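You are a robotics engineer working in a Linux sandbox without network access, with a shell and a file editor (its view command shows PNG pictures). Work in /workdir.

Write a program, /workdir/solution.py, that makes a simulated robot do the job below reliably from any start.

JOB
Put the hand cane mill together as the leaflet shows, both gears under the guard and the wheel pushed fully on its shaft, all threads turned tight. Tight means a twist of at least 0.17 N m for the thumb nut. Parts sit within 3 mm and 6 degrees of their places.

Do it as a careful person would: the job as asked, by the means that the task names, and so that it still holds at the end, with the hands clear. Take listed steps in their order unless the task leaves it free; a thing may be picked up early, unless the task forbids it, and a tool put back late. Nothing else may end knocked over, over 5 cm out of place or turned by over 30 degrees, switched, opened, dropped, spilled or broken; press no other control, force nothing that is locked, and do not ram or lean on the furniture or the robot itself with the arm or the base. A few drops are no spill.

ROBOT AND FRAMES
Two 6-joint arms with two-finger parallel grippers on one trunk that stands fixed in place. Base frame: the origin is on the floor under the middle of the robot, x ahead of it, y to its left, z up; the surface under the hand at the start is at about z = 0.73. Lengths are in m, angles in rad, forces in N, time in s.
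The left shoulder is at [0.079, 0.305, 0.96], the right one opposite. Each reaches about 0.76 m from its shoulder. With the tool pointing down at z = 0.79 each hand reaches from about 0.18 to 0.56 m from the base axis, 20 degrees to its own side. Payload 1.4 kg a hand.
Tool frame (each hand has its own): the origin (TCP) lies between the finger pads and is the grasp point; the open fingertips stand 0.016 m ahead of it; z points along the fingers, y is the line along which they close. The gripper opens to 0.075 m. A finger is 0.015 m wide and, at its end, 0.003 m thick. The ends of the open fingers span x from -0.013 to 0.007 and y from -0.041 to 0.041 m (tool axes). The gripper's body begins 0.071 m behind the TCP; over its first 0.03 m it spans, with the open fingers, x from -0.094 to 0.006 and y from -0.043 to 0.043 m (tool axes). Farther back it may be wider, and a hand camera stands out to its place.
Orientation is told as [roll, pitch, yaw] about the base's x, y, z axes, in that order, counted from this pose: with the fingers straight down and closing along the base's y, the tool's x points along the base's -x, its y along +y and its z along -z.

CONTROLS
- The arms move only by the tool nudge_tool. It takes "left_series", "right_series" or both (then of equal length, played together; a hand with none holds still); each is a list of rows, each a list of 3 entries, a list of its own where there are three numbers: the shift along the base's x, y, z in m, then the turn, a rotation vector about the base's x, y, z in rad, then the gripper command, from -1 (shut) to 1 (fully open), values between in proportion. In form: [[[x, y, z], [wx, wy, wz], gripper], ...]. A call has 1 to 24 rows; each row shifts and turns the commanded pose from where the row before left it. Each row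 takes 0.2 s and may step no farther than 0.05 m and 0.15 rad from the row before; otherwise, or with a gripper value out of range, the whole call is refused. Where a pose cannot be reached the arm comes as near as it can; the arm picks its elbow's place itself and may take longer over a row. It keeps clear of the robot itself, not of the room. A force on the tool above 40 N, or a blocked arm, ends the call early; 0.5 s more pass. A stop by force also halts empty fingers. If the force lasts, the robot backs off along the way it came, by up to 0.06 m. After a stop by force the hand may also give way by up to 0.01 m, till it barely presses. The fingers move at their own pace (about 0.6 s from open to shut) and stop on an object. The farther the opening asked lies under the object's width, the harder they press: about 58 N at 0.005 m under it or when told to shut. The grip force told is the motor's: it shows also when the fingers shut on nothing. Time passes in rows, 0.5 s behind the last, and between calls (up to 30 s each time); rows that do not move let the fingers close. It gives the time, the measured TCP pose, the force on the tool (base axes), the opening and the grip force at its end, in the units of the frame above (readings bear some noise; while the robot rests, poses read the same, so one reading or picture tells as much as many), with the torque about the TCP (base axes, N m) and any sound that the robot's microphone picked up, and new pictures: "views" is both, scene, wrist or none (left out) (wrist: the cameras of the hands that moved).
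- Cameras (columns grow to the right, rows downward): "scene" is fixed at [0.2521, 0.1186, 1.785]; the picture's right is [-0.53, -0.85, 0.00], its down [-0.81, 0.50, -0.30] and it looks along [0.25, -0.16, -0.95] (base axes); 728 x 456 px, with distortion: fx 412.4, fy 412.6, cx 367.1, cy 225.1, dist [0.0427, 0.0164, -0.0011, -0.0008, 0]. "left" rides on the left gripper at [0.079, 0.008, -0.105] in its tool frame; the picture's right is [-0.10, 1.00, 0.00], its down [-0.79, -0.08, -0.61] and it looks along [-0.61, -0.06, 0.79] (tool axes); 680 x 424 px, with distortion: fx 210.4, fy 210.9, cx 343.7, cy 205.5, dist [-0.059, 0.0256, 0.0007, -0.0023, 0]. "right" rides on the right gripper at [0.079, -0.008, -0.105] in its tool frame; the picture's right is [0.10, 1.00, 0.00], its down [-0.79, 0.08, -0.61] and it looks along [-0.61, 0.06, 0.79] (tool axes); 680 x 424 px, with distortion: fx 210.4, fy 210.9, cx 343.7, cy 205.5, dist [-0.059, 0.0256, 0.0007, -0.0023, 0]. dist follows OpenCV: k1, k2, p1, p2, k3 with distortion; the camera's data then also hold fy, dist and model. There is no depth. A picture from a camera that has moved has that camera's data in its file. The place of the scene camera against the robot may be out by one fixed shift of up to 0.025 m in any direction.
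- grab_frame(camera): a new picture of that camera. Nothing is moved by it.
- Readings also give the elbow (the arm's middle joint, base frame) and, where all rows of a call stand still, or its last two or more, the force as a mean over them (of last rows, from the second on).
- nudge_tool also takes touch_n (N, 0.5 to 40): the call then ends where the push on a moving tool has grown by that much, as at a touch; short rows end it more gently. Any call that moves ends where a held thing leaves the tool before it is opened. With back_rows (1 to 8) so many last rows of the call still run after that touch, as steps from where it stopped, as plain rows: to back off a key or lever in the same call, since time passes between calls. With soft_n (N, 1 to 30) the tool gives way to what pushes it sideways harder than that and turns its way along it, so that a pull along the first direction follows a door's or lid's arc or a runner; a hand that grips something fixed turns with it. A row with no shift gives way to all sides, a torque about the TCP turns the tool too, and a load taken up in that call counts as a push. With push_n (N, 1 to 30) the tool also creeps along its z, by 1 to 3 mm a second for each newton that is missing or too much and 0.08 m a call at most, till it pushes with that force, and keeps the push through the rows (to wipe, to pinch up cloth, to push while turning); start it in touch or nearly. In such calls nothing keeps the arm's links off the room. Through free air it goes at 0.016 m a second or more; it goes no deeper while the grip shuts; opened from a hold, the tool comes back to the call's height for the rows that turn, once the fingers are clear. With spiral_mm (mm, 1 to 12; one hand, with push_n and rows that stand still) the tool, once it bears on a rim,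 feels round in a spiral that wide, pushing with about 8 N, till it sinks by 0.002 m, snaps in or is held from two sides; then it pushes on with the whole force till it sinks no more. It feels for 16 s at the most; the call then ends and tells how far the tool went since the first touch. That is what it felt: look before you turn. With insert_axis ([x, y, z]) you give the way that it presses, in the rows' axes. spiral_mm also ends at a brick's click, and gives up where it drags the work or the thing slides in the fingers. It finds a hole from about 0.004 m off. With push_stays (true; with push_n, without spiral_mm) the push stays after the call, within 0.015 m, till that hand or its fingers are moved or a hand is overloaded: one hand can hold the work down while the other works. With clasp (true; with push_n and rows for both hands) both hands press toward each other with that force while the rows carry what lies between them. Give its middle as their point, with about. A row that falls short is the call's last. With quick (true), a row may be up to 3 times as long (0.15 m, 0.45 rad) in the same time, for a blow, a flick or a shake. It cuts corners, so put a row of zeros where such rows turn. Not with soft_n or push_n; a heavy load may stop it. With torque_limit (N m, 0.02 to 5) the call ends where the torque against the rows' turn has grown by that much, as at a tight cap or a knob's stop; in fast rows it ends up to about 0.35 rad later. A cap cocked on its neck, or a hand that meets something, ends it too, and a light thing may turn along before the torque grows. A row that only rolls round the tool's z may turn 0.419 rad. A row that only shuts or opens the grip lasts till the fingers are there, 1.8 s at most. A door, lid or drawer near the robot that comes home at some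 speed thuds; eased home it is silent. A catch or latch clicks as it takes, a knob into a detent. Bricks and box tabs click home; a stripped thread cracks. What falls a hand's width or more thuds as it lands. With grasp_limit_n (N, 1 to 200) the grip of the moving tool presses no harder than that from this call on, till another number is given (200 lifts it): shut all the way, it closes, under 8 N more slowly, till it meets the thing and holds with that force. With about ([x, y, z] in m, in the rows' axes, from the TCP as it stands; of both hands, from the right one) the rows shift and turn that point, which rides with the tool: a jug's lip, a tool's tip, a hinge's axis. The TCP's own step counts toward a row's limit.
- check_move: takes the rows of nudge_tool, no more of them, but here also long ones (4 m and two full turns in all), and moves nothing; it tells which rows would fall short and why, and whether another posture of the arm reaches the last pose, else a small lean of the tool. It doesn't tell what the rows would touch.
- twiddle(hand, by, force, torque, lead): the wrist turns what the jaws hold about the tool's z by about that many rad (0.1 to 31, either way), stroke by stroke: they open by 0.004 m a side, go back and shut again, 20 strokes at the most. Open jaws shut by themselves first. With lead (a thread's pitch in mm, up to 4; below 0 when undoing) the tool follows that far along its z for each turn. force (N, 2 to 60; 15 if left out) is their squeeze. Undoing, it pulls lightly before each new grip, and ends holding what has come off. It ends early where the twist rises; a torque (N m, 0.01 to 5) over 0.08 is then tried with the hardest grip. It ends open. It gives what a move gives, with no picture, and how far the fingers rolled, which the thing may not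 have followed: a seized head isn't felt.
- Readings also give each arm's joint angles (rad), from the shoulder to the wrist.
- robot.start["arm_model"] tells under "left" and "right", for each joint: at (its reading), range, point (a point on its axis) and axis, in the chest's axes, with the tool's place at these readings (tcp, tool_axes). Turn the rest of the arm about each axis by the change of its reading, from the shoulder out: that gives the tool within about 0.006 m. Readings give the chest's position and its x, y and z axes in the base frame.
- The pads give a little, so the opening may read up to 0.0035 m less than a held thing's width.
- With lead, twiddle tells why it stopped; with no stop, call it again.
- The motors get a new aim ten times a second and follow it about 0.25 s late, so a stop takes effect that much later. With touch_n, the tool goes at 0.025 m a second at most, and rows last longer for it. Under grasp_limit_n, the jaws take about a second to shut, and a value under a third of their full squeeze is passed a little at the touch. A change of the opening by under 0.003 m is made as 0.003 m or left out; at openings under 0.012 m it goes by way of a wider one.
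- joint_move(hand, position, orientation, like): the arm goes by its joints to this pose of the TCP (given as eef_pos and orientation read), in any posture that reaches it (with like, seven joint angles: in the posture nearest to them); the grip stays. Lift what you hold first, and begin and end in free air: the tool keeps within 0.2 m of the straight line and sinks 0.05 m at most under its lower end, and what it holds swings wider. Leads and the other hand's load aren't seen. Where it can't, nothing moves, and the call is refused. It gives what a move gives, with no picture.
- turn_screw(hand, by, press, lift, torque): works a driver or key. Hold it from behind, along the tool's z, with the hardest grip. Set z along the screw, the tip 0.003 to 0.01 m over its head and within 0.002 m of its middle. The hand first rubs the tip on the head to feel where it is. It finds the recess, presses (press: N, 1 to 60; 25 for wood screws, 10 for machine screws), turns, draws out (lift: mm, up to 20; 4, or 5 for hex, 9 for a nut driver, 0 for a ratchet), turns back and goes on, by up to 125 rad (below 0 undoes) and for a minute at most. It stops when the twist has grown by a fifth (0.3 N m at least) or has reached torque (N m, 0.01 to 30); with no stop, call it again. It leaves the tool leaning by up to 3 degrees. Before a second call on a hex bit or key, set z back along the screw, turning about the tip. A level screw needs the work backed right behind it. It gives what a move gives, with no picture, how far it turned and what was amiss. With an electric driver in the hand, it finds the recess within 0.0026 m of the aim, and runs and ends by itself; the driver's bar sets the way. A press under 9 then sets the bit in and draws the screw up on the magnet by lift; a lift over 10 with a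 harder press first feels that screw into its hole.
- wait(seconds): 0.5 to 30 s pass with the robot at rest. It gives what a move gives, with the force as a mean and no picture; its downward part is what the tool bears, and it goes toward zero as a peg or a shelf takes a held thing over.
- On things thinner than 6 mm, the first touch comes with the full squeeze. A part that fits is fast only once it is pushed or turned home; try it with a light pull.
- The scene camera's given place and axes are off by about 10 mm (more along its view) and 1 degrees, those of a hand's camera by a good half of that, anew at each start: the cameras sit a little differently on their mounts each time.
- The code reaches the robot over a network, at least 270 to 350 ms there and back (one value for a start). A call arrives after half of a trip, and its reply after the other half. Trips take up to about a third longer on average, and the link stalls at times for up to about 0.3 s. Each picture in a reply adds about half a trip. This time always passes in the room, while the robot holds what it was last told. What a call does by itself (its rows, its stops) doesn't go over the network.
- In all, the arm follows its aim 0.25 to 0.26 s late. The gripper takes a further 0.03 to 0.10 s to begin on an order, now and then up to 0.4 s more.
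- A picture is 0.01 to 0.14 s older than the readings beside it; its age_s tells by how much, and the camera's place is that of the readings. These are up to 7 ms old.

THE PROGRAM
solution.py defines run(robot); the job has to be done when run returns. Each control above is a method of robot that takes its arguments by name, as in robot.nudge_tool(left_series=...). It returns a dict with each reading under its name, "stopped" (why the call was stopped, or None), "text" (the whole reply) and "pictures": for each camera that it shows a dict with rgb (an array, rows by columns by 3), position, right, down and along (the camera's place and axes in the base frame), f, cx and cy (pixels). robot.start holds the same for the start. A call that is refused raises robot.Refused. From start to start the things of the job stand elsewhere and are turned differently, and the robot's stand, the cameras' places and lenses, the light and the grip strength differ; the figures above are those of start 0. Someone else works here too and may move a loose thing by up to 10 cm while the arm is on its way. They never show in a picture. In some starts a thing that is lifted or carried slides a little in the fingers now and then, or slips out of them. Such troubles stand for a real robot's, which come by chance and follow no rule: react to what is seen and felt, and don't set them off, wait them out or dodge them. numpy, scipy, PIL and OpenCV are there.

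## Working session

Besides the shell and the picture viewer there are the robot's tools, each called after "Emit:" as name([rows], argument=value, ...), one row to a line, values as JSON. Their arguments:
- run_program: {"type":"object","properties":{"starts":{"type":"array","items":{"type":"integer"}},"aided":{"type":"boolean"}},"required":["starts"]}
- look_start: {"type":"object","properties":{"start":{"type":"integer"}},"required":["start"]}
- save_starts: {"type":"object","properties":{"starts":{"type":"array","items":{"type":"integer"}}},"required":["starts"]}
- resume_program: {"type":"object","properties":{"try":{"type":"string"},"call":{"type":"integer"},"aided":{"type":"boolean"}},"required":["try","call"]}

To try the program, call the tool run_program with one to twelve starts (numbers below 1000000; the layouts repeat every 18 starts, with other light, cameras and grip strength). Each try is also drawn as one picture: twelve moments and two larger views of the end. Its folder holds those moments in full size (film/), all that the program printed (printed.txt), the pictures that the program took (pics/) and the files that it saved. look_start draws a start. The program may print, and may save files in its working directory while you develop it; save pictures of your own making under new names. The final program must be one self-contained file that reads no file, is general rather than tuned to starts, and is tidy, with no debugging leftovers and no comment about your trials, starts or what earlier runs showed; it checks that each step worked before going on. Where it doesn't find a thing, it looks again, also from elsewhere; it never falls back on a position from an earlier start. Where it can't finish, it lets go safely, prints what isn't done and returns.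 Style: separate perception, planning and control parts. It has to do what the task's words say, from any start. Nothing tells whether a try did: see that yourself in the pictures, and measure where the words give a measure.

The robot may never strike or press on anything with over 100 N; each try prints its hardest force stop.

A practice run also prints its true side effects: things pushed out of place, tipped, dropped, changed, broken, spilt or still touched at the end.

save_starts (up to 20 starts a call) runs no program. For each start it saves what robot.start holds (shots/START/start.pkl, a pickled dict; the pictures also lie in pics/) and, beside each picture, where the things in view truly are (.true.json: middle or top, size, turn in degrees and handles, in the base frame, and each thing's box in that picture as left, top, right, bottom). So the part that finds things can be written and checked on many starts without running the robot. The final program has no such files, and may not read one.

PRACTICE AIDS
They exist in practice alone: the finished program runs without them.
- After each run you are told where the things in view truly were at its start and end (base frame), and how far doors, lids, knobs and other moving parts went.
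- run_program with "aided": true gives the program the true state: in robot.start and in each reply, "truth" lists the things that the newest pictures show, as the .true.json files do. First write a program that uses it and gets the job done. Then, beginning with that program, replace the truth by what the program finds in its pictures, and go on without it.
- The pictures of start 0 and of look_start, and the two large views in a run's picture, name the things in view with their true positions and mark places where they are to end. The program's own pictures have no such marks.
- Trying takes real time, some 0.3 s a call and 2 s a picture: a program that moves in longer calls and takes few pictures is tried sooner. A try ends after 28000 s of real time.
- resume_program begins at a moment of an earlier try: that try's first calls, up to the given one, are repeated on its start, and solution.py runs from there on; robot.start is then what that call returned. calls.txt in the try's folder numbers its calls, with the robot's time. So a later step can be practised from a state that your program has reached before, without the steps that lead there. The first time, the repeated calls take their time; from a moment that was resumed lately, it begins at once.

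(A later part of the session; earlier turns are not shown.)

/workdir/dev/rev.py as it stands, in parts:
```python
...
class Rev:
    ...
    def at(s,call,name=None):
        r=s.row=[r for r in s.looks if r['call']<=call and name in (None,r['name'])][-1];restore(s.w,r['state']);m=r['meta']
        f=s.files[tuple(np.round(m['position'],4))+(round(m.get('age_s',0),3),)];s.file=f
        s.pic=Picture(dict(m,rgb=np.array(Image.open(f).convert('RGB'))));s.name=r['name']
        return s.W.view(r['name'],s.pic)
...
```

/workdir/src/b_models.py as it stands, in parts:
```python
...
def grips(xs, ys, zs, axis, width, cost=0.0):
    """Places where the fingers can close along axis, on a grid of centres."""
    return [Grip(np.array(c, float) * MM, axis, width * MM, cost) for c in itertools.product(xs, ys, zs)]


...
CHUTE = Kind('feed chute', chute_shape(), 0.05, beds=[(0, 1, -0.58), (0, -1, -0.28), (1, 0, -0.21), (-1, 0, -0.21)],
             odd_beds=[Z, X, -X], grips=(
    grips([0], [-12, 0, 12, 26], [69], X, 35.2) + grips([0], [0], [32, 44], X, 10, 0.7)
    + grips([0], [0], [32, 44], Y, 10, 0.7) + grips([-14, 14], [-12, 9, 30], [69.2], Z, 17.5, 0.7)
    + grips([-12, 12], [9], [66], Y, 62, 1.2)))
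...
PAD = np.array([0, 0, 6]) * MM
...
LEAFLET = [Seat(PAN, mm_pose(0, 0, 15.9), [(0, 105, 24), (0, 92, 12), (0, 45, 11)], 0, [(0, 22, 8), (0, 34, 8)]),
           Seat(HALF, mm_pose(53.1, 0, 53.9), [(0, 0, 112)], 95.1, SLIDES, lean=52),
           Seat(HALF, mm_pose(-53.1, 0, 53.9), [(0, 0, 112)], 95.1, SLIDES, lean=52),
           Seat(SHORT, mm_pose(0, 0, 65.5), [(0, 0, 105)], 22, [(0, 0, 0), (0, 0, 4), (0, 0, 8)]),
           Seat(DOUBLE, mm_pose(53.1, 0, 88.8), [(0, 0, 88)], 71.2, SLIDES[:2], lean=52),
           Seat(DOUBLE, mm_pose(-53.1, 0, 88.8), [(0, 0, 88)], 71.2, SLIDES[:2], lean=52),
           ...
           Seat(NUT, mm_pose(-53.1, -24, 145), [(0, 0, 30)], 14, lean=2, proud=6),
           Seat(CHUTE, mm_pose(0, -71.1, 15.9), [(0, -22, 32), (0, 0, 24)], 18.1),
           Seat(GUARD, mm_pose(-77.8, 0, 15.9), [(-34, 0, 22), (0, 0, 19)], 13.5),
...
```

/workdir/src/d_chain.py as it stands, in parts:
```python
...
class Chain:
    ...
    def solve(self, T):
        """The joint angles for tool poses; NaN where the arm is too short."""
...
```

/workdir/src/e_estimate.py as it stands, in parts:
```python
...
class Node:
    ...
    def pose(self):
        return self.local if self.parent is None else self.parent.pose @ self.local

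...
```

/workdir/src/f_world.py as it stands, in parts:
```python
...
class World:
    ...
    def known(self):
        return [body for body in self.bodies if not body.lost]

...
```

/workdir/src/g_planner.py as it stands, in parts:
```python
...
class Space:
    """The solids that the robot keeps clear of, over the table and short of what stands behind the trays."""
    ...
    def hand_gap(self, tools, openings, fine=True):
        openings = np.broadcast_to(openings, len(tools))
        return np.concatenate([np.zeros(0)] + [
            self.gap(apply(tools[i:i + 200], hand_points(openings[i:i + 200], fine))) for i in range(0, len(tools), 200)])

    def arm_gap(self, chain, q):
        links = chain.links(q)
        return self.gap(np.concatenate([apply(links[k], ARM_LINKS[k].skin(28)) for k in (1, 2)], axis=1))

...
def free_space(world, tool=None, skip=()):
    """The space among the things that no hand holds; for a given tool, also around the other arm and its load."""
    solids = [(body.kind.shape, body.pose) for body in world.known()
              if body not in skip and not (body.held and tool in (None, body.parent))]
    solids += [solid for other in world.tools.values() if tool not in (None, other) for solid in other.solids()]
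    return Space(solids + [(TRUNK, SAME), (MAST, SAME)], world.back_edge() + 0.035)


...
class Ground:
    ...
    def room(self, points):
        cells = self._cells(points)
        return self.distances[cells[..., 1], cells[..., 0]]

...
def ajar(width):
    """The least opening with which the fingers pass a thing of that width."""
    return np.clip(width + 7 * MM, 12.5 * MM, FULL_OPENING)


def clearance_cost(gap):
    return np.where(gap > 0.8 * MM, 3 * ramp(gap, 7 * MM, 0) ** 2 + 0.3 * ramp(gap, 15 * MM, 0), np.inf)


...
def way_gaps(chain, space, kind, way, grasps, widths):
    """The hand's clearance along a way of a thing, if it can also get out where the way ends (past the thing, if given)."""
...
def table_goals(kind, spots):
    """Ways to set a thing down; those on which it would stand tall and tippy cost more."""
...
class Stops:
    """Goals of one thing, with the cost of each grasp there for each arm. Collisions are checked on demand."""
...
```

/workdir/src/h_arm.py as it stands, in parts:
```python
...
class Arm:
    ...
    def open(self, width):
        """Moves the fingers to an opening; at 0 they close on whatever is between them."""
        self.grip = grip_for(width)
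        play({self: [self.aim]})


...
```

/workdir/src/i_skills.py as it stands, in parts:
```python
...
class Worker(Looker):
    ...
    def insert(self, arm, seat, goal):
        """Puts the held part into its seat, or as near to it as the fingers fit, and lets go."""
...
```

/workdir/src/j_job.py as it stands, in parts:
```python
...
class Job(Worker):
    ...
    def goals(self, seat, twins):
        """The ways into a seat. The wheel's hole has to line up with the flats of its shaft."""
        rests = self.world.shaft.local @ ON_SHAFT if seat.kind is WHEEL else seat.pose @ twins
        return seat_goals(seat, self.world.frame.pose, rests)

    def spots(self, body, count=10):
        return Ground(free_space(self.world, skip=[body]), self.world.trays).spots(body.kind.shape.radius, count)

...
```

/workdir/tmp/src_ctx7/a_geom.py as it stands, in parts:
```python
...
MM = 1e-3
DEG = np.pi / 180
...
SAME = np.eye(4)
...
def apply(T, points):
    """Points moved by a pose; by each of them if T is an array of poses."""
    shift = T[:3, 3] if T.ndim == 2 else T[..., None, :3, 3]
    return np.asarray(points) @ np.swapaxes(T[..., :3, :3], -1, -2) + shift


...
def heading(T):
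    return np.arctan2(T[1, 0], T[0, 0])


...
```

```bash
cd /workdir && cat > tmp/ch6c.py <<'EOF'
exec(open('/workdir/dev/rev.py').read())
R=Rev(sys.argv[1]);w=R.w;W=R.W
seat=LEAFLET[12]
R.at(int(sys.argv[2]));body=W.bodies[10]
print('frame',W.frame.pose[:3,3]*1e3,heading(W.frame.pose)/DEG)
space=free_space(W,skip=[body]);goals=w.goals(seat,SAME[None]);S=Stops(w.arms,space,CHUTE,goals);G=S.grasps
B=Stops(w.arms,space,CHUTE,table_goals(CHUTE,w.spots(body,10)))
way=goals[0].way
for i in range(len(G.poses)):
    P=G.poses[i];c=apply(P,PAD)*1e3
    if abs(G.widths[i]-.0352)>1e-4 or P[2,2]>-.5 or round(c[1]) not in (-12,0): continue
    s='c %4.0f lean %4.0f cam %s'%(c[1],np.degrees(np.arctan2(P[1,2],-P[2,2])),'+-'[int(P[1,0]<0)])
    for a in (0,1):
        ch=w.arms[a].chain;q=ch.solve(way[-1]@P);room=ch.room(q)/DEG
        hg=[min(Space([sol],floor=-9).hand_gap(way@P,ajar(G.widths[i]))) for sol in S.spaces[a].solids];k=int(np.argmin(hg))
        s+=' | %s cost %5.1f j%d %4.0f hand %5.1f (%2d) arm %5.1f beds %3d'%('LR'[a],S.costs[a,0,i],np.argmin(room),room.min(),hg[k]*1e3,k,S.spaces[a].arm_gap(ch,q[None])[0]*1e3 if np.isfinite(q).all() else np.nan,np.isfinite(B.costs[a,:,i]).sum())
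    print(s)
print(len(S.spaces[0].solids),[b.kind.name for b in W.known() if b is not body])
EOF
python tmp/ch6c.py 022_start6 1206; for s in 0 2; do grep -A400 "CHECKPOINT 12" runs/022_start$s*/log.txt | grep " pick \| route " | head -12; done
```

```text
frame [343.24 -46.93 730.41] -41.303685482903816
c  -12 lean  -54 cam + | L cost   2.2 j5   28 hand  -4.5 (14) arm  21.1 beds  40 | R cost   inf j5  -58 hand  -4.5 (14) arm   8.1 beds  45
c  -12 lean  -48 cam + | L cost   2.2 j5   30 hand  -3.3 (15) arm  24.0 beds  36 | R cost   inf j5  -57 hand  -3.3 (15) arm   7.5 beds  45
c  -12 lean  -42 cam + | L cost   2.1 j3   31 hand  -3.2 (15) arm  24.0 beds  34 | R cost   inf j5  -56 hand  -3.2 (15) arm   4.2 beds  43
c  -12 lean  -36 cam + | L cost   2.1 j3   30 hand  -3.0 (15) arm  24.0 beds  31 | R cost   inf j5  -56 hand  -3.0 (15) arm   2.6 beds  39
c  -12 lean  -30 cam + | L cost   2.1 j3   28 hand  -2.8 (15) arm  24.0 beds   0 | R cost   inf j5  -55 hand  -2.8 (15) arm  10.2 beds   0
c  -12 lean  -24 cam + | L cost   2.2 j3   26 hand   0.4 (15) arm  24.0 beds   0 | R cost   inf j5  -54 hand   0.4 (15) arm  21.1 beds   0
c  -12 lean  -18 cam + | L cost   1.7 j3   23 hand   7.0 (15) arm  24.0 beds   0 | R cost   inf j5  -53 hand   7.0 (15) arm  24.0 beds   0
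c  -12 lean  -12 cam + | L cost   1.1 j3   20 hand  11.5 (15) arm  24.0 beds   0 | R cost   inf j5  -53 hand  11.5 (15) arm  24.0 beds   0
c  -12 lean   -6 cam + | L cost   1.6 j3   17 hand  14.6 (17) arm  24.0 beds   0 | R cost   inf j5  -52 hand  14.6 (17) arm  24.0 beds   0
c  -12 lean   -0 cam + | L cost   inf j3   13 hand   6.6 (17) arm  18.9 beds  27 | R cost   inf j5  -51 hand   6.6 (17) arm  24.0 beds  36
c  -12 lean    6 cam + | L cost   inf j3    8 hand   2.0 (17) arm   9.3 beds  27 | R cost   inf j5  -51 hand   2.0 (17) arm  24.0 beds  39
c  -12 lean   12 cam + | L cost   inf j3    1 hand  -4.9 (17) arm   0.9 beds  30 | R cost   inf j5  -50 hand  -4.9 (17) arm  24.0 beds  40
c  -12 lean   18 cam + | L cost   inf j1  -57 hand  -9.7 (17) arm   nan beds  33 | R cost   inf j5  -49 hand  -9.7 (17) arm  24.0 beds  43
c  -12 lean   24 cam + | L cost   inf j1  -57 hand -14.9 (17) arm   nan beds  32 | R cost   inf j5  -49 hand -14.9 (17) arm  24.0 beds  45
c  -12 lean   30 cam + | L cost   inf j1  -57 hand -20.5 (17) arm   nan beds  32 | R cost   inf j5  -49 hand -20.5 (17) arm  16.2 beds  43
c  -12 lean   36 cam + | L cost   inf j1  -57 hand -22.6 (17) arm   nan beds  34 | R cost   inf j5  -49 hand -22.6 (17) arm   2.9 beds  49
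c  -12 lean   42 cam + | L cost   inf j1  -57 hand -23.8 (17) arm   nan beds  38 | R cost   inf j5  -49 hand -23.8 (17) arm -13.4 beds  50
c  -12 lean   48 cam + | L cost   inf j1  -57 hand -24.0 (17) arm   nan beds  40 | R cost   inf j5  -49 hand -24.0 (17) arm -25.5 beds  42
c  -12 lean   54 cam + | L cost   inf j1  -57 hand -31.0 (17) arm   nan beds  31 | R cost   inf j5  -50 hand -31.0 (17) arm -31.9 beds  38
c  -12 lean   60 cam + | L cost   inf j1  -57 hand -40.5 (17) arm   nan beds  33 | R cost   inf j5  -51 hand -40.5 (17) arm -45.0 beds  39
c  -12 lean   54 cam - | L cost   inf j1  -57 hand -41.1 (17) arm   nan beds  37 | R cost   inf j2    7 hand -41.1 (17) arm   6.9 beds  44
c  -12 lean   48 cam - | L cost   inf j1  -57 hand -40.2 (17) arm   nan beds  39 | R cost   inf j2   13 hand -40.2 (17) arm  21.0 beds  47
c  -12 lean   42 cam - | L cost   inf j1  -57 hand -29.7 (17) arm   nan beds  39 | R cost   0.8 j2   19 hand -29.7 (17) arm  24.0 beds  46
c  -12 lean   36 cam - | L cost   inf j3  -20 hand -25.2 (17) arm   5.7 beds  38 | R cost   0.4 j2   25 hand -25.2 (17) arm  24.0 beds  44
c  -12 lean   30 cam - | L cost   inf j3   -6 hand -18.8 (17) arm  13.2 beds  34 | R cost   0.2 j2   31 hand -18.8 (17) arm  24.0 beds  42
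c  -12 lean   24 cam - | L cost   inf j3    1 hand -12.6 (17) arm  21.5 beds  32 | R cost   0.1 j2   37 hand -12.6 (17) arm  24.0 beds  39
c  -12 lean   18 cam - | L cost   inf j3    7 hand  -1.5 ( 6) arm  24.0 beds  26 | R cost   0.1 j2   44 hand  -1.5 ( 6) arm  24.0 beds  35
c  -12 lean   12 cam - | L cost   inf j3   12 hand  -3.0 (15) arm  24.0 beds  24 | R cost   0.1 j2   50 hand  -3.0 (15) arm  24.0 beds  28
c  -12 lean    6 cam - | L cost   1.0 j3   16 hand  -3.3 (15) arm  24.0 beds  22 | R cost   0.1 j3   52 hand  -3.3 (15) arm  24.0 beds  28
c  -12 lean    0 cam - | L cost   0.6 j3   19 hand  -4.0 (15) arm  24.0 beds  20 | R cost   0.1 j3   44 hand  -4.0 (15) arm  24.0 beds  26
c  -12 lean   -6 cam - | L cost   0.3 j3   22 hand  -7.1 (14) arm  24.0 beds   0 | R cost   0.1 j3   37 hand  -7.1 (14) arm  24.0 beds   0
c  -12 lean  -12 cam - | L cost   0.2 j3   25 hand -15.6 (14) arm  24.0 beds   0 | R cost   0.1 j3   30 hand -15.6 (14) arm  24.0 beds   0
c  -12 lean  -18 cam - | L cost   0.1 j3   27 hand -18.9 (14) arm  24.0 beds   0 | R cost   0.2 j3   22 hand -18.9 (14) arm  24.0 beds   0
c  -12 lean  -24 cam - | L cost   0.1 j3   29 hand -18.9 (14) arm  20.3 beds   0 | R cost   0.4 j3   15 hand -18.9 (14) arm  15.4 beds   0
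c  -12 lean  -30 cam - | L cost   0.1 j3   30 hand -21.5 (14) arm   7.5 beds   0 | R cost   0.9 j3    7 hand -21.5 (14) arm  12.2 beds   0
c  -12 lean  -36 cam - | L cost   0.1 j3   31 hand -18.9 (14) arm   4.8 beds   0 | R cost   inf j3   -0 hand -18.9 (14) arm  18.2 beds   0
c  -12 lean  -42 cam - | L cost   0.1 j3   32 hand -20.8 (14) arm   3.7 beds   0 | R cost   inf j3   -8 hand -20.8 (14) arm  21.3 beds   0
c  -12 lean  -48 cam - | L cost   0.2 j3   32 hand -20.3 (14) arm  10.2 beds   0 | R cost   inf j3  -16 hand -20.3 (14) arm  24.0 beds   0
c  -12 lean  -54 cam - | L cost   0.2 j4   30 hand -20.5 (14) arm  16.7 beds  32 | R cost   inf j3  -26 hand -20.5 (14) arm  18.1 beds  48
c  -12 lean  -60 cam - | L cost   0.4 j4   24 hand -19.8 ( 7) arm  18.4 beds  39 | R cost   inf j3  -39 hand -19.8 ( 7) arm  -4.3 beds  49
c    0 lean  -54 cam + | L cost   2.2 j5   25 hand -12.5 (14) arm  18.6 beds  40 | R cost   inf j5  -58 hand -12.5 (14) arm  16.8 beds  45
c    0 lean  -48 cam + | L cost   2.1 j5   28 hand  -5.4 (15) arm  24.0 beds  35 | R cost   inf j5  -57 hand  -5.4 (15) arm  15.4 beds  45
c    0 lean  -42 cam + | L cost   2.1 j5   30 hand  -3.8 (15) arm  24.0 beds  34 | R cost   inf j5  -57 hand  -3.8 (15) arm   8.7 beds  43
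c    0 lean  -36 cam + | L cost   2.1 j3   29 hand  -3.3 (15) arm  24.0 beds  30 | R cost   inf j5  -56 hand  -3.3 (15) arm  10.4 beds  38
c    0 lean  -30 cam + | L cost   2.1 j3   27 hand  -3.3 (15) arm  24.0 beds  26 | R cost   inf j5  -55 hand  -3.3 (15) arm  10.2 beds  30
c    0 lean  -24 cam + | L cost   2.1 j3   26 hand  -1.1 ( 6) arm  24.0 beds   0 | R cost   inf j5  -54 hand  -1.1 ( 6) arm  21.1 beds   0
c    0 lean  -18 cam + | L cost   2.2 j3   23 hand   3.5 ( 6) arm  24.0 beds   0 | R cost   inf j5  -54 hand   3.5 ( 6) arm  24.0 beds   0
c    0 lean  -12 cam + | L cost   1.8 j3   21 hand  11.3 ( 6) arm  24.0 beds   0 | R cost   inf j5  -53 hand  11.3 ( 6) arm  24.0 beds   0
c    0 lean   -6 cam + | L cost   1.4 j3   18 hand  15.8 (13) arm  24.0 beds   0 | R cost   inf j5  -52 hand  15.8 (13) arm  24.0 beds   0
c    0 lean   -0 cam + | L cost   2.1 j3   14 hand  14.2 (17) arm  23.2 beds   0 | R cost   inf j5  -52 hand  14.2 (17) arm  24.0 beds   0
c    0 lean    6 cam + | L cost   inf j3   10 hand   7.0 (17) arm  14.7 beds  25 | R cost   inf j5  -51 hand   7.0 (17) arm  24.0 beds  39
c    0 lean   12 cam + | L cost   inf j3    4 hand   1.8 (17) arm   5.4 beds  28 | R cost   inf j5  -51 hand   1.8 (17) arm  24.0 beds  40
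c    0 lean   18 cam + | L cost   inf j3   -3 hand  -4.2 (17) arm   0.8 beds  32 | R cost   inf j5  -50 hand  -4.2 (17) arm  24.0 beds  43
c    0 lean   24 cam + | L cost   inf j1  -57 hand  -9.5 (17) arm   nan beds  33 | R cost   inf j5  -50 hand  -9.5 (17) arm  24.0 beds  42
c    0 lean   30 cam + | L cost   inf j1  -57 hand -12.5 (17) arm   nan beds  32 | R cost   inf j5  -49 hand -12.5 (17) arm  22.9 beds  44
c    0 lean   36 cam + | L cost   inf j1  -57 hand -14.7 (17) arm   nan beds  33 | R cost   inf j5  -49 hand -14.7 (17) arm   7.9 beds  47
c    0 lean   42 cam + | L cost   inf j1  -57 hand -15.9 (17) arm   nan beds  38 | R cost   inf j5  -50 hand -15.9 (17) arm  -4.9 beds  49
c    0 lean   48 cam + | L cost   inf j1  -57 hand -16.1 (17) arm   nan beds  40 | R cost   inf j5  -50 hand -16.1 (17) arm -16.3 beds  46
c    0 lean   54 cam + | L cost   inf j1  -57 hand -28.2 (17) arm   nan beds  36 | R cost   inf j5  -51 hand -28.2 (17) arm -23.7 beds  38
c    0 lean   60 cam + | L cost   inf j1  -57 hand -34.2 (17) arm   nan beds  33 | R cost   inf j5  -52 hand -34.2 (17) arm -45.3 beds  39
c    0 lean   54 cam - | L cost   inf j1  -57 hand -33.1 (17) arm   nan beds  38 | R cost   inf j2   10 hand -33.1 (17) arm  12.7 beds  45
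c    0 lean   48 cam - | L cost   inf j1  -57 hand -32.5 (17) arm   nan beds  39 | R cost   1.1 j2   15 hand -32.5 (17) arm  24.0 beds  48
c    0 lean   42 cam - | L cost   inf j1  -57 hand -26.9 (17) arm   nan beds  40 | R cost   0.6 j2   21 hand -26.9 (17) arm  24.0 beds  46
c    0 lean   36 cam - | L cost   inf j3  -12 hand -18.3 (17) arm  12.8 beds  38 | R cost   0.3 j2   27 hand -18.3 (17) arm  24.0 beds  45
c    0 lean   30 cam - | L cost   inf j3   -3 hand -12.2 (17) arm  18.3 beds  34 | R cost   0.1 j2   34 hand -12.2 (17) arm  24.0 beds  42
c    0 lean   24 cam - | L cost   inf j3    4 hand  -6.1 (17) arm  24.0 beds  32 | R cost   0.1 j2   40 hand  -6.1 (17) arm  24.0 beds  39
c    0 lean   18 cam - | L cost   inf j3    9 hand  -2.7 (15) arm  24.0 beds  27 | R cost   0.1 j2   47 hand  -2.7 (15) arm  24.0 beds  36
c    0 lean   12 cam - | L cost   1.4 j3   13 hand  -3.2 (15) arm  24.0 beds  24 | R cost   0.1 j2   53 hand  -3.2 (15) arm  24.0 beds  28
c    0 lean    6 cam - | L cost   0.8 j3   17 hand  -3.3 (15) arm  24.0 beds  22 | R cost   0.1 j3   51 hand  -3.3 (15) arm  24.0 beds  28
c    0 lean    0 cam - | L cost   0.5 j3   20 hand  -6.3 (14) arm  24.0 beds   0 | R cost   0.1 j3   43 hand  -6.3 (14) arm  24.0 beds   0
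c    0 lean   -6 cam - | L cost   0.3 j3   23 hand -13.9 (14) arm  24.0 beds   0 | R cost   0.1 j3   36 hand -13.9 (14) arm  24.0 beds   0
c    0 lean  -12 cam - | L cost   0.2 j3   25 hand -18.9 (14) arm  24.0 beds   0 | R cost   0.1 j3   28 hand -18.9 (14) arm  24.0 beds   0
c    0 lean  -18 cam - | L cost   0.1 j3   27 hand -18.9 (14) arm  24.0 beds   0 | R cost   0.2 j3   20 hand -18.9 (14) arm  24.0 beds   0
c    0 lean  -24 cam - | L cost   0.1 j3   28 hand -18.9 (14) arm  19.6 beds  27 | R cost   0.5 j3   13 hand -18.9 (14) arm  15.9 beds  39
c    0 lean  -30 cam - | L cost   0.1 j3   29 hand -18.9 (14) arm   7.7 beds  29 | R cost   1.1 j3    5 hand -18.9 (14) arm  20.6 beds  40
c    0 lean  -36 cam - | L cost   0.1 j3   30 hand -21.2 (14) arm   7.5 beds  32 | R cost   inf j3   -3 hand -21.2 (14) arm  24.0 beds  43
c    0 lean  -42 cam - | L cost   0.1 j3   30 hand -19.2 (14) arm  12.4 beds  33 | R cost   inf j3  -12 hand -19.2 (14) arm  24.0 beds  43
c    0 lean  -48 cam - | L cost   0.1 j3   30 hand -20.3 (14) arm  21.8 beds  32 | R cost   inf j3  -21 hand -20.3 (14) arm  24.0 beds  44
c    0 lean  -54 cam - | L cost   0.2 j3   29 hand -21.1 (14) arm  24.0 beds  33 | R cost   inf j3  -35 hand -21.1 (14) arm   2.4 beds  49
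c    0 lean  -60 cam - | L cost   0.5 j4   25 hand -21.2 (14) arm  24.0 beds  38 | R cost   inf j1  -57 hand -21.2 (14) arm   nan beds  49
26 ['frame', 'left tray', 'right tray', 'half bearing', 'double bearing', 'half bearing', 'thumb nut', 'short roller', 'juice pan', 'gear guard', 'half bearing', 'double bearing', 'half bearing', 'thumb nut', 'long roller', 'top plate', 'hand wheel']
828    route LL 6.0
828    pick feed_chute10 left w18 g[14.6  3.  69.2] z[-10  99   0] to [310.  121.7 734.3] 
853    route L 1.7
853    pick feed_chute10 left w35 g[ -0. -12.  75.] z[   0    0 -100] seat 
903    route LR 6.9
903    pick gear_guard9 left w12 g[ -7.1  -2.7 142.4] z[ 79  46 -41] to [ 280. -350.  730.] 
932    route R 1.2
932    pick gear_guard9 right w12 g[ -2.9  -0.3 146. ] z[  9   5 -99] seat 
976    route R 1.0
976    pick hand_wheel17 right w25 g[ 2.2  3.9 24.5] z[-37 -64 -67] seat 
946    route LL 4.6
946    pick feed_chute10 left w35 g[ 0.   9.  74.2] z[  0  50 -87] to [320.  121.7 734.3] 
976    route L 1.5
976    pick feed_chute10 left w35 g[ -0. -12.  75.] z[   0    0 -100] seat 
1034    route LR 7.0
1034    pick gear_guard9 left w12 g[ -7.1  -2.7 142.4] z[ 79  46 -41] to [ 280. -340.  730.] 
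1062    route R 1.2
1062    pick gear_guard9 right w12 g[ -2.9  -0.3 146. ] z[  9   5 -99] seat 
1125    route R 1.8
1125    pick hand_wheel17 right w25 g[ 2.2  3.9 24.5] z[-37 -64 -67] seat 
```

```bash
cd /workdir && python - <<'EOF'
import sys;sys.path.insert(0,'/workdir/dev');from ed import *
f='src/b_models.py'
sub(f,"    grips([0], [-12, 0, 12, 26], [69], X, 35.2) + grips([0], [0], [32, 44], X, 10, 0.7)\n",
"    grips([0], [-14, 0, 12, 26], [69, 75], X, 35.2) + grips([0], [0], [32, 44], X, 10, 0.7)\n")
sub(f,"[(0, -22, 32), (0, 0, 24)], 18.1),","[(0, -22, 32), (0, 0, 24)], 18.1, [(0, 0, 0), (0, 0, 7)]),")
EOF
cat dev/load.py; cat > tmp/ch6d.py <<'EOF'
exec(open('/workdir/dev/rev.py').read())
R=Rev(sys.argv[1]);w=R.w;W=R.W
seat=LEAFLET[12]
R.at(int(sys.argv[2]));body=W.bodies[10]
print('frame',W.frame.pose[:3,3]*1e3,heading(W.frame.pose)/DEG)
space=free_space(W,skip=[body]);goals=w.goals(seat,SAME[None]);S=Stops(w.arms,space,CHUTE,goals);G=S.grasps
B=Stops(w.arms,space,CHUTE,table_goals(CHUTE,w.spots(body,10)))
for j,goal in enumerate(goals):
  for a in (0,1):
    i=np.flatnonzero(np.isfinite(S.costs[a,j]));g=way_gaps(w.arms[a].chain,S.spaces[a],CHUTE,goal.way,G.poses[i],G.widths[i])
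    for i,g in zip(i[g>.8*MM],g[g>.8*MM]):
        P=G.poses[i];c=apply(P,PAD)*1e3;n=np.isfinite(B.costs[a,:,i]).sum()
        if n: print(j,'LR'[a],'w%2.0f'%(G.widths[i]*1e3),c.round(),'lean %4.0f cam %s'%(np.degrees(np.arctan2(P[1,2],-P[2,2])),'+-'[int(P[1,0]<0)]),'cost %.1f gap %.1f total %.1f beds %d best %.1f'%(S.costs[a,j,i],g*1e3,S.costs[a,j,i]+clearance_cost(g),n,B.costs[a,:,i].min()))
EOF
python tmp/ch6d.py 022_start6 1206
```

```text
import os;os.environ["OMP_NUM_THREADS"]="1";os.environ["OPENBLAS_NUM_THREADS"]="1"
import glob,pickle,json,time,sys,os
def source(upto='z'): return ''.join(open(f).read() for f in sorted(glob.glob('/workdir/src/*.py')) if os.path.basename(f)[0]<=upto)
for _f in sorted(glob.glob('/workdir/src/*.py')): exec(compile(open(_f).read(),_f,'exec'))
np.set_printoptions(precision=2,suppress=True,linewidth=170)
U6=np.r_[[1e3]*3,[1/DEG]*3]
def start_of(s): return pickle.load(open(f'/workdir/shots/{s}/start.pkl','rb'))
def truth_of(s): return json.load(open(glob.glob(f'/workdir/shots/{s}/pics/*scene*.true.json')[0]))['things']
def grid(ims,cols,out='/workdir/tmp/a.png'):
    H=max(i.shape[0] for i in ims);W=max(i.shape[1] for i in ims)
    ims=[cv2.copyMakeBorder(i,0,H-i.shape[0],0,W-i.shape[1],0) for i in ims]
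    while len(ims)%cols: ims.append(np.zeros_like(ims[0]))
    cv2.imwrite(out,np.vstack([np.hstack(ims[i:i+cols]) for i in range(0,len(ims),cols)]))
KINDS={'cane mill frame':FRAME,'juice pan':PAN,'half bearing':HALF,'double bearing':DOUBLE,'short roller':SHORT,'long roller':LONG,'gear guard':GUARD,'mill top plate':PLATE,'hand wheel':WHEEL,'feed chute':CHUTE,'thumb nut':NUT}
def layout(s):
    T=truth_of(s);g=lambda n:[t for t in T if t['name']==n]
    out=[]
    for tray,n,k,dy in((LEFT_TRAY,'juice pan',PAN,0),(RIGHT_TRAY,'mill top plate',PLATE,0)):
        t=g(n)[0];P=flat_pose(*t['centre'][:2],TABLE+.006,t['yaw']*DEG)@inv([p for kk,p in KIT[tray] if kk is k][0]);out.append([tray,P]);out+=[[kk,P@p] for kk,p in KIT[tray]]
    t=g('feed chute')[0]
    if t['tilt']>10: [o for o in out if o[0] is CHUTE][0][1]=flat_pose(*t['centre'][:2],t['foot_top_z'][0],t['yaw']*DEG)@CHUTE.beds[2]
    hs=[o for o in out if o[0] is HALF][1:]
    for t in g('half bearing'):
        if t['tilt']<10 and min(norm(o[1][:2,3]-t['centre'][:2]) for o in hs)>.01: out[1][1]=flat_pose(*t['centre'],t['yaw']*DEG)
    t=g('cane mill frame')[0]
    return out,flat_pose(*t['centre'][:2],TABLE,t['yaw']*DEG)
def draw(view,s=2,roi=None,gamma=0.75,only=None):
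    pic=view.picture;im=(255*(pic.rgb[...,::-1]/255.)**gamma).astype(np.uint8);flip=pic.width==680
    if flip: im=im[::-1,::-1]
    x0,y0,x1,y1=roi or (0,0,pic.width,pic.height)
    im=cv2.resize(np.ascontiguousarray(im[y0:y1,x0:x1]),None,fx=s,fy=s,interpolation=cv2.INTER_CUBIC);sc=in_camera(view)
    for (own,_,_),(sh,T) in zip(view.solids,sc):
        if sh in ARM_LINKS or sh is PALM or sh is CAMERA_STALK or (only and own not in only): continue
        o=Outline(pic,sh,T,SAME,sc,spacing=1.5 if s>1.5 else 2.5,most=5000)
        if o.count<2: continue
        c=Matches([o],np.zeros((6,6)),False).match(np.zeros(6),0.8)[1]
        for u,cc in zip(o.pixels,c):
            if flip:u=np.array([679,423])-u
            u=(u-[x0,y0]+0.5)*s-0.5
            cv2.circle(im,(int(u[0]*16),int(u[1]*16)),14 if s>2.5 else 10,(0,255,0) if cc>0.5 else (255,0,255),-1,cv2.LINE_AA,4)
    return im
def given(d): return pose(d['position'],orthonormal(np.c_[d['right'],d['down'],d['along']]))
frame [343.24 -46.93 730.41] -41.303685482903816
1 R w35 [  0. -14.  75.] lean   18 cam - cost 0.6 gap 1.2 total 3.0 beds 32 best 0.2
```

```bash
cd /workdir && python - <<'EOF'
import sys;sys.path.insert(0,'/workdir/dev');from ed import *
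f='src/b_models.py'
sub(f,"    grips([0], [-14, 0, 12, 26], [69, 75], X, 35.2) + grips([0], [0], [32, 44], X, 10, 0.7)\n",
"    grips([0], [-14, 0, 12, 26], [69, 75], X, 35.2) + grips([-16.6, 16.6], [-14, 0], [74], X, 2, 0.7)\n    + grips([0], [0], [32, 44], X, 10, 0.7)\n")
EOF
python tmp/ch6d.py 022_start6 1206; python tmp/ch6d.py 022_start0 828;  python tmp/ch6d.py 022_start15 1000 | head -40; cat src/d_chain.py | sed -n 1,94p
```

```text
frame [343.24 -46.93 730.41] -41.303685482903816
0 L w 2 [-17. -14.  74.] lean  -12 cam + cost 1.2 gap 13.0 total 1.2 beds 18 best 0.7
0 L w 2 [-17. -14.  74.] lean   -6 cam + cost 1.4 gap 3.6 total 2.4 beds 19 best 0.7
0 L w 2 [-17.   0.  74.] lean  -12 cam + cost 1.5 gap 10.9 total 1.6 beds 19 best 0.7
0 L w 2 [-17.   0.  74.] lean   -6 cam + cost 1.3 gap 10.1 total 1.4 beds 17 best 0.7
0 L w 2 [-17.   0.  74.] lean   -0 cam + cost 1.7 gap 1.9 total 3.5 beds 18 best 0.7
0 L w 2 [17.  0. 74.] lean  -12 cam + cost 2.8 gap 2.4 total 4.3 beds 25 best 0.7
1 L w 2 [-17. -14.  74.] lean  -12 cam + cost 1.7 gap 13.0 total 1.7 beds 18 best 0.7
1 L w 2 [-17. -14.  74.] lean   -6 cam + cost 1.9 gap 3.6 total 2.9 beds 19 best 0.7
1 L w 2 [-17.   0.  74.] lean  -12 cam + cost 2.0 gap 10.9 total 2.1 beds 19 best 0.7
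1 L w 2 [-17.   0.  74.] lean   -6 cam + cost 1.8 gap 10.1 total 1.9 beds 17 best 0.7
1 L w 2 [-17.   0.  74.] lean   -0 cam + cost 2.2 gap 1.9 total 4.0 beds 18 best 0.7
1 L w 2 [17.  0. 74.] lean  -12 cam + cost 3.3 gap 7.0 total 3.4 beds 25 best 0.7
1 R w35 [  0. -14.  75.] lean   18 cam - cost 0.6 gap 1.2 total 3.0 beds 32 best 0.2
1 R w 2 [ 17. -14.  74.] lean   12 cam - cost 1.0 gap 3.1 total 2.1 beds 45 best 0.5
frame [343.92 -45.   730.11] -41.27279394741441
0 L w35 [  0. -14.  69.] lean   -0 cam + cost 1.1 gap 5.5 total 1.4 beds 28 best 0.2
0 L w35 [  0. -14.  75.] lean   -0 cam + cost 1.3 gap 8.0 total 1.4 beds 28 best 0.3
0 L w35 [ 0.  0. 69.] lean    6 cam + cost 1.5 gap 6.9 total 1.7 beds 30 best 0.2
0 L w35 [ 0.  0. 75.] lean   -0 cam + cost 1.2 gap 15.8 total 1.2 beds 28 best 0.2
0 L w35 [ 0.  0. 75.] lean    6 cam + cost 1.7 gap 9.7 total 1.8 beds 29 best 0.2
0 L w35 [ 0. 12. 69.] lean    6 cam + cost 1.4 gap 14.5 total 1.4 beds 30 best 0.2
0 L w35 [ 0. 12. 69.] lean   12 cam + cost 2.1 gap 7.7 total 2.2 beds 31 best 0.1
0 L w35 [ 0. 12. 75.] lean    6 cam + cost 1.6 gap 16.9 total 1.6 beds 29 best 0.2
0 L w35 [ 0. 26. 69.] lean   12 cam + cost 1.7 gap 8.3 total 1.8 beds 31 best 0.1
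0 L w35 [ 0. 26. 75.] lean   12 cam + cost 1.9 gap 7.3 total 2.1 beds 31 best 0.2
0 L w 2 [-17. -14.  74.] lean  -12 cam + cost 1.0 gap 14.6 total 1.0 beds 23 best 0.7
0 L w 2 [-17. -14.  74.] lean   -6 cam + cost 1.0 gap 9.7 total 1.2 beds 24 best 0.7
0 L w 2 [-17. -14.  74.] lean   -0 cam + cost 1.0 gap 4.1 total 1.7 beds 50 best 0.6
0 L w 2 [-17.   0.  74.] lean  -12 cam + cost 1.3 gap 10.9 total 1.4 beds 22 best 0.7
0 L w 2 [-17.   0.  74.] lean   -6 cam + cost 1.0 gap 18.0 total 1.0 beds 24 best 0.7
0 L w 2 [-17.   0.  74.] lean   -0 cam + cost 1.1 gap 12.4 total 1.2 beds 24 best 0.7
0 L w 2 [-17.   0.  74.] lean    6 cam + cost 1.2 gap 4.6 total 1.7 beds 53 best 0.6
0 L w 2 [ 17. -14.  74.] lean   -6 cam + cost 2.2 gap 8.8 total 2.3 beds 18 best 0.7
0 L w 2 [17.  0. 74.] lean  -12 cam + cost 1.7 gap 2.4 total 3.2 beds 19 best 0.7
0 L w 2 [17.  0. 74.] lean   -6 cam + cost 1.8 gap 9.9 total 1.9 beds 19 best 0.7
1 L w35 [  0. -14.  69.] lean   -0 cam + cost 1.6 gap 5.5 total 1.9 beds 28 best 0.2
1 L w35 [  0. -14.  75.] lean   -0 cam + cost 1.8 gap 8.0 total 1.9 beds 28 best 0.3
1 L w35 [ 0.  0. 69.] lean    6 cam + cost 2.0 gap 6.9 total 2.2 beds 30 best 0.2
1 L w35 [ 0.  0. 75.] lean   -0 cam + cost 1.7 gap 15.8 total 1.7 beds 28 best 0.2
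1 L w35 [ 0.  0. 75.] lean    6 cam + cost 2.2 gap 9.7 total 2.3 beds 29 best 0.2
1 L w35 [ 0. 12. 69.] lean    6 cam + cost 1.9 gap 14.5 total 1.9 beds 30 best 0.2
1 L w35 [ 0. 12. 69.] lean   12 cam + cost 2.6 gap 7.7 total 2.7 beds 31 best 0.1
1 L w35 [ 0. 12. 75.] lean    6 cam + cost 2.1 gap 16.9 total 2.1 beds 29 best 0.2
1 L w35 [ 0. 26. 69.] lean   12 cam + cost 2.2 gap 8.3 total 2.3 beds 31 best 0.1
1 L w35 [ 0. 26. 75.] lean   12 cam + cost 2.4 gap 7.3 total 2.6 beds 31 best 0.2
1 L w 2 [-17. -14.  74.] lean  -12 cam + cost 1.5 gap 17.2 total 1.5 beds 23 best 0.7
1 L w 2 [-17. -14.  74.] lean   -6 cam + cost 1.5 gap 10.1 total 1.6 beds 24 best 0.7
1 L w 2 [-17. -14.  74.] lean   -0 cam + cost 1.5 gap 4.1 total 2.2 beds 50 best 0.6
1 L w 2 [-17.   0.  74.] lean  -12 cam + cost 1.8 gap 10.9 total 1.9 beds 22 best 0.7
1 L w 2 [-17.   0.  74.] lean   -6 cam + cost 1.5 gap 18.0 total 1.5 beds 24 best 0.7
1 L w 2 [-17.   0.  74.] lean   -0 cam + cost 1.6 gap 12.4 total 1.7 beds 24 best 0.7
1 L w 2 [-17.   0.  74.] lean    6 cam + cost 1.7 gap 4.6 total 2.2 beds 53 best 0.6
1 L w 2 [ 17. -14.  74.] lean  -12 cam + cost 2.0 gap 4.3 total 2.6 beds 20 best 0.7
1 L w 2 [ 17. -14.  74.] lean   -6 cam + cost 2.7 gap 15.8 total 2.7 beds 18 best 0.7
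1 L w 2 [ 17. -14.  74.] lean   12 cam - cost 3.3 gap 2.7 total 4.6 beds 48 best 0.5
1 L w 2 [17.  0. 74.] lean  -12 cam + cost 2.2 gap 7.4 total 2.3 beds 19 best 0.7
1 L w 2 [17.  0. 74.] lean   -6 cam + cost 2.3 gap 16.8 total 2.3 beds 19 best 0.7
1 R w35 [  0. -14.  75.] lean   18 cam - cost 0.6 gap 1.5 total 2.8 beds 40 best 0.2
1 R w 2 [ 17. -14.  74.] lean   12 cam - cost 1.0 gap 2.7 total 2.3 beds 54 best 0.5
frame [345.52  90.73 730.95] -41.71225581666837
0 L w35 [  0. -14.  69.] lean   -0 cam + cost 0.3 gap 7.2 total 0.5 beds 36 best 0.2
0 L w35 [  0. -14.  69.] lean    6 cam + cost 0.1 gap 2.5 total 1.6 beds 36 best 0.2
0 L w35 [  0. -14.  75.] lean   -0 cam + cost 0.3 gap 10.5 total 0.4 beds 36 best 0.3
0 L w35 [  0. -14.  75.] lean    6 cam + cost 0.1 gap 3.3 total 1.2 beds 37 best 0.2
0 L w35 [  0. -14.  75.] lean   18 cam - cost 0.3 gap 0.9 total 2.8 beds 30 best 0.2
0 L w35 [ 0.  0. 69.] lean    6 cam + cost 0.3 gap 9.4 total 0.4 beds 36 best 0.2
0 L w35 [ 0.  0. 69.] lean   12 cam + cost 0.1 gap 3.6 total 1.0 beds 36 best 0.1
0 L w35 [ 0.  0. 75.] lean   -0 cam + cost 0.6 gap 18.0 total 0.6 beds 37 best 0.2
0 L w35 [ 0.  0. 75.] lean    6 cam + cost 0.3 gap 11.9 total 0.4 beds 36 best 0.2
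0 L w35 [ 0.  0. 75.] lean   12 cam + cost 0.1 gap 4.3 total 0.8 beds 37 best 0.2
0 L w35 [ 0. 12. 69.] lean    6 cam + cost 0.6 gap 16.7 total 0.6 beds 36 best 0.2
0 L w35 [ 0. 12. 69.] lean   12 cam + cost 0.3 gap 11.6 total 0.4 beds 37 best 0.1
0 L w35 [ 0. 12. 69.] lean   18 cam + cost 0.1 gap 4.7 total 0.6 beds 40 best 0.1
0 L w35 [ 0. 12. 75.] lean    6 cam + cost 0.6 gap 18.0 total 0.6 beds 36 best 0.2
0 L w35 [ 0. 12. 75.] lean   12 cam + cost 0.3 gap 11.8 total 0.4 beds 37 best 0.2
0 L w35 [ 0. 12. 75.] lean   18 cam + cost 0.1 gap 5.9 total 0.4 beds 39 best 0.2
0 L w35 [ 0. 26. 69.] lean   12 cam + cost 0.6 gap 9.0 total 0.7 beds 37 best 0.1
0 L w35 [ 0. 26. 69.] lean   18 cam + cost 0.3 gap 11.4 total 0.4 beds 39 best 0.1
0 L w35 [ 0. 26. 69.] lean   24 cam + cost 0.1 gap 9.5 total 0.2 beds 45 best 0.1
0 L w35 [ 0. 26. 69.] lean   30 cam + cost 0.1 gap 6.4 total 0.3 beds 45 best 0.1
0 L w35 [ 0. 26. 69.] lean   36 cam + cost 0.2 gap 4.2 total 0.8 beds 45 best 0.1
0 L w35 [ 0. 26. 75.] lean   12 cam + cost 0.6 gap 8.0 total 0.8 beds 38 best 0.2
0 L w35 [ 0. 26. 75.] lean   18 cam + cost 0.3 gap 9.5 total 0.5 beds 39 best 0.2
0 L w35 [ 0. 26. 75.] lean   24 cam + cost 0.1 gap 9.6 total 0.2 beds 44 best 0.1
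0 L w35 [ 0. 26. 75.] lean   30 cam + cost 0.2 gap 6.5 total 0.3 beds 45 best 0.1
0 L w35 [ 0. 26. 75.] lean   36 cam + cost 0.2 gap 4.3 total 0.9 beds 45 best 0.1
0 L w 2 [-17. -14.  74.] lean  -12 cam + cost 1.0 gap 16.1 total 1.0 beds 25 best 0.7
0 L w 2 [-17. -14.  74.] lean   -6 cam + cost 1.0 gap 11.6 total 1.0 beds 21 best 0.7
0 L w 2 [-17. -14.  74.] lean   -0 cam + cost 0.7 gap 5.8 total 1.0 beds 57 best 0.6
0 L w 2 [-17.   0.  74.] lean  -12 cam + cost 1.0 gap 16.5 total 1.0 beds 24 best 0.7
0 L w 2 [-17.   0.  74.] lean   -6 cam + cost 1.0 gap 18.0 total 1.0 beds 22 best 0.7
0 L w 2 [-17.   0.  74.] lean   -0 cam + cost 1.0 gap 14.7 total 1.0 beds 22 best 0.7
0 L w 2 [-17.   0.  74.] lean    6 cam + cost 0.7 gap 6.5 total 0.9 beds 56 best 0.6
0 L w 2 [ 17. -14.  74.] lean  -12 cam + cost 1.0 gap 13.5 total 1.0 beds 22 best 0.7
0 L w 2 [ 17. -14.  74.] lean   -6 cam + cost 1.0 gap 18.0 total 1.0 beds 20 best 0.7
0 L w 2 [ 17. -14.  74.] lean   -0 cam + cost 0.7 gap 18.0 total 0.7 beds 56 best 0.6
0 L w 2 [ 17. -14.  74.] lean    6 cam + cost 0.5 gap 14.7 total 0.5 beds 57 best 0.6
0 L w 2 [ 17. -14.  74.] lean   12 cam + cost 0.5 gap 7.0 total 0.6 beds 60 best 0.5
0 L w 2 [ 17. -14.  74.] lean   18 cam + cost 0.5 gap 2.4 total 2.0 beds 63 best 0.5


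# ======================================================================================
# Kinematics
# ======================================================================================
class Chain:
    """One arm: a turning base, three pitch joints, and a wrist that swings sideways and rolls."""
    JOINTS = [0, 1, 3, 4, 5, 6]
    LEAST_REACH = 0.08

    def __init__(self, model, chest):
        self.mirrored = model['axis'][0][2] > 0
        at, points = self.posture(model['at']), np.array(model['point'])[self.JOINTS]
        self.limits = np.sort([self.posture(limits) for limits in np.transpose(model['range'])], axis=0)
        self.base = self.mount = chest @ pose(np.r_[points[0, :2], points[1, 2]])
        self.shoulder = norm(points[1, :2] - points[0, :2])
        self.upper, self.fore = norm(points[2] - points[1]), norm(points[3] - points[2])
        outward = turns(Z, -at[0]) @ X
        forearm = points[3] - points[2]
        self.kink = at[1] + at[2] - np.arctan2(forearm @ outward, forearm[2])
        pitch = at[1:4].sum()
        down = outward * np.sin(pitch) + Z * np.cos(pitch)
        self.drop = (points[4] - points[3]) @ down
        self.tcp = np.array(model['tool_axes']) @ (model['tcp'] - points[3] - self.drop * down)
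        self.limits[0, 2] = self.kink + 10 * DEG
        self.gauge = self.solve(pose(self.mount[:3, 3] + (0.41, 0, -0.12), TOOL_DOWN))
        self.adjust(np.zeros(6))

    def adjust(self, offsets):
        """Allows for joints that are off their readings. The readings give the tool's place rightly in the gauge posture."""
        self.low, self.high = self.limits + offsets
        self.shift = (self.tool(self.gauge) - self.tool(self.gauge + offsets))[:3, 3]
        self.base = shifted(self.mount, self.shift)

    def posture(self, readings):
        """The joint angles, counted alike for both arms."""
        q = np.array(readings)[self.JOINTS]
        return q * [-1, 1, 1, 1, -1, -1] + [0, 0, 0, 0, np.pi, 0] if self.mirrored else q

    def links(self, q):
        """Poses of the upper arm, the forearm, the wrist and the tool; q may be an array of postures."""
        q = np.moveaxis(q, -1, 0)
        T = self.base @ pose(R=turns(Z, -q[0])) @ pose(X * self.shoulder, turns(Y, q[1]))
        fore = T @ pose(Z * self.upper, turns(Y, q[2] - self.kink))
        wrist = fore @ pose(Z * self.fore, turns(Y, q[3] + self.kink))
        tool = wrist @ pose(Z * self.drop, turns(X, np.pi / 2 - q[4]) @ turns(Z, -q[5])) @ pose(self.tcp)
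        return T, fore, wrist, tool

    def tool(self, q):
        return self.links(q)[3]

    def solve(self, T):
        """The joint angles for tool poses; NaN where the arm is too short."""
        T = inv(self.base) @ T
        wrist = T[..., :3, 3] - T[..., :3, :3] @ self.tcp
        azimuth = np.arctan2(wrist[..., 1], wrist[..., 0])
        R = turns(Z, -azimuth) @ T[..., :3, :3]
        pitch = np.arctan2(R[..., 0, 2], R[..., 2, 2]) % (2 * np.pi)
        out = norm(wrist[..., :2]) - self.shoulder - self.drop * np.sin(pitch)
        up = wrist[..., 2] - self.drop * np.cos(pitch)
        cosine = (out ** 2 + up ** 2 - self.upper ** 2 - self.fore ** 2) / (2 * self.upper * self.fore)
        bend = np.arccos(np.where(abs(cosine) <= 1, cosine, np.nan))
        lift = np.arctan2(out, up) - np.arctan2(self.fore * np.sin(bend), self.upper + self.fore * np.cos(bend))
        return np.stack([-azimuth, lift, bend + self.kink, pitch - lift - bend - self.kink,
                         np.pi / 2 + np.arcsin(np.clip(R[..., 1, 2], -1, 1)),
                         np.arctan2(-R[..., 1, 0], R[..., 1, 1])], axis=-1)

    def room(self, q):
        """How far each joint is from its nearer limit."""
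        return np.nan_to_num(np.minimum(q - self.low, self.high - q), nan=-1)

    def reach(self, q):
        """How far out from the base's axis the wrist is."""
        pitches = np.cumsum(q[..., 1:4], axis=-1) - (0, self.kink, 0)
        return self.shoulder + np.sin(pitches) @ (self.upper, self.fore, self.drop)

    def strain(self, q):
        """A cost that grows toward the joints' limits, the stretched elbow and the singular postures."""
        room = self.room(q) - np.array([0, 0, 10, 0, 8, 0]) * DEG
        usable = (room.min(-1) > 4 * DEG) & (self.reach(q) > self.LEAST_REACH)
        return np.where(usable, (ramp(room, 26 * DEG, 4 * DEG) ** 2).sum(-1), np.inf)

    def jacobian(self, q):
        """The tool's step, in its own axes, for a turn of each joint."""
        T = self.tool(q + np.vstack([np.zeros(6), 1e-5 * np.eye(6)]))
        return np.array([step_between(T[0], t) for t in T[1:]]).T / 1e-5

    def gravity(self, q, load):
        """The torque of the arm's own weight, and of a load at the tool, about each joint."""
        upper, fore, wrist, tool = self.links(q + np.vstack([np.zeros(6), 1e-5 * np.eye(6)]))
        masses = [(1.5, upper, Z * self.upper / 2), (1.0, fore, Z * self.fore / 2), (0.45, wrist, (-0.04, 0, 0.074)),
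                  (0.4, tool, -self.tcp), (0.6, tool, (-0.035, 0, -0.09)), (load, tool, (0, 0, 0))]
        energy = sum(9.81 * mass * (T[:, 2, :3] @ np.asarray(at, float) + T[:, 2, 3]) for mass, T, at in masses)
        return (energy[0] - energy[1:]) / 1e-5Exception ignored on flushing sys.stdout:
BrokenPipeError: [Errno 32] Broken pipe
```

```bash
cd /workdir && grep -n "CHUTE = " -A5 src/b_models.py && grep -n "Seat(CHUTE" src/b_models.py && cat tmp/routes.py && (timeout 560 python tmp/routes.py 10 -41 "range(15)" 0 1 2>&1 | tail -40)
```

```text
148:CHUTE = Kind('feed chute', chute_shape(), 0.05, beds=[(0, 1, -0.58), (0, -1, -0.28), (1, 0, -0.21), (-1, 0, -0.21)],
149-             odd_beds=[Z, X, -X], grips=(
150-    grips([0], [-14, 0, 12, 26], [69, 75], X, 35.2) + grips([-16.6, 16.6], [-14, 0], [74], X, 2, 0.7)
151-    + grips([0], [0], [32, 44], X, 10, 0.7)
152-    + grips([0], [0], [32, 44], Y, 10, 0.7) + grips([-14, 14], [-12, 9, 30], [69.2], Z, 17.5, 0.7)
153-    + grips([-12, 12], [9], [66], Y, 62, 1.2)))
223:           Seat(CHUTE, mm_pose(0, -71.1, 15.9), [(0, -22, 32), (0, 0, 24)], 18.1, [(0, 0, 0), (0, 0, 7)]),
exec(open('/workdir/dev/rev.py').read())
SITE_YAW=float(sys.argv[2])*DEG;CNT=int(sys.argv[1]);which=eval(sys.argv[3])
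for s in map(int,sys.argv[4:]):
    w=Job(Fake(start_of(s)));W=w.world;L,F=layout(s);t=time.process_time()
    for b,(k,T) in zip([W.trays[0]]+W.parts[:8]+[W.trays[1]]+W.parts[8:],L): b.reset(None,T,scatter(1,1));b.lost=False
    W.frame.lost=False;W.frame.reset(None,work_site(Ground(free_space(W,skip=[W.frame]),W.trays),w.arms,F),scatter(1,1))
    out=[]
    for k,seat in enumerate(LEAFLET):
        b=w.choose(seat)
        if k in which:
            sp=free_space(W,skip=[b]);lift=lifting_way(sp,b.kind.shape,b.pose,np.zeros((0,3)))
            r=Router(w.arms,sp,b.kind,lift,w.goals(seat,SAME[None]),w.spots(b,CNT));leg=r.first_leg()
            rel=r.hops[-1][3][0].goals[r.hops[-1][3][1]].release*1e3 if leg else None
            out.append('%s:%s%.1f%s'%(b.kind.name[:3],''.join('LR'[h[0]] for h in r.hops),r.cost,'/%d'%norm(rel) if leg and rel.any() else ''))
        b.reset(W.frame,seat.pose,scatter(1,1));b.seat=seat
    print(*sys.argv[1:3],s,(W.frame.pose[:2,3]*1e3).round(),'room%.0f'%(1e3*Ground(free_space(W,skip=[W.frame]+W.parts),W.trays).room(apply(W.frame.pose,FRAME.shape.skin(10))).min()),*out,'t%d'%(time.process_time()-t),flush=True)
10 -41 0 [345. -45.] room36 jui:L4.5/34 hal:R2.4/12 hal:L2.2/18 sho:L1.2 dou:R0.8 dou:L0.9 lon:R0.4 hal:R1.9/15 hal:L2.8/15 top:R0.9 thu:R0.6 thu:L0.5 fee:inf gea:LR6.9 han:R1.1 t17
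10 -41 1 [345.  90.] room21 jui:L4.1/34 hal:R2.2/12 hal:L3.8/18 sho:L1.5 dou:R0.8 dou:L0.8 lon:R0.4 hal:R1.9/15 hal:L2.8/15 top:RL4.3 thu:RL3.8 thu:L0.3 fee:L2.5/7 gea:LL6.9 han:R0.8 t13
```

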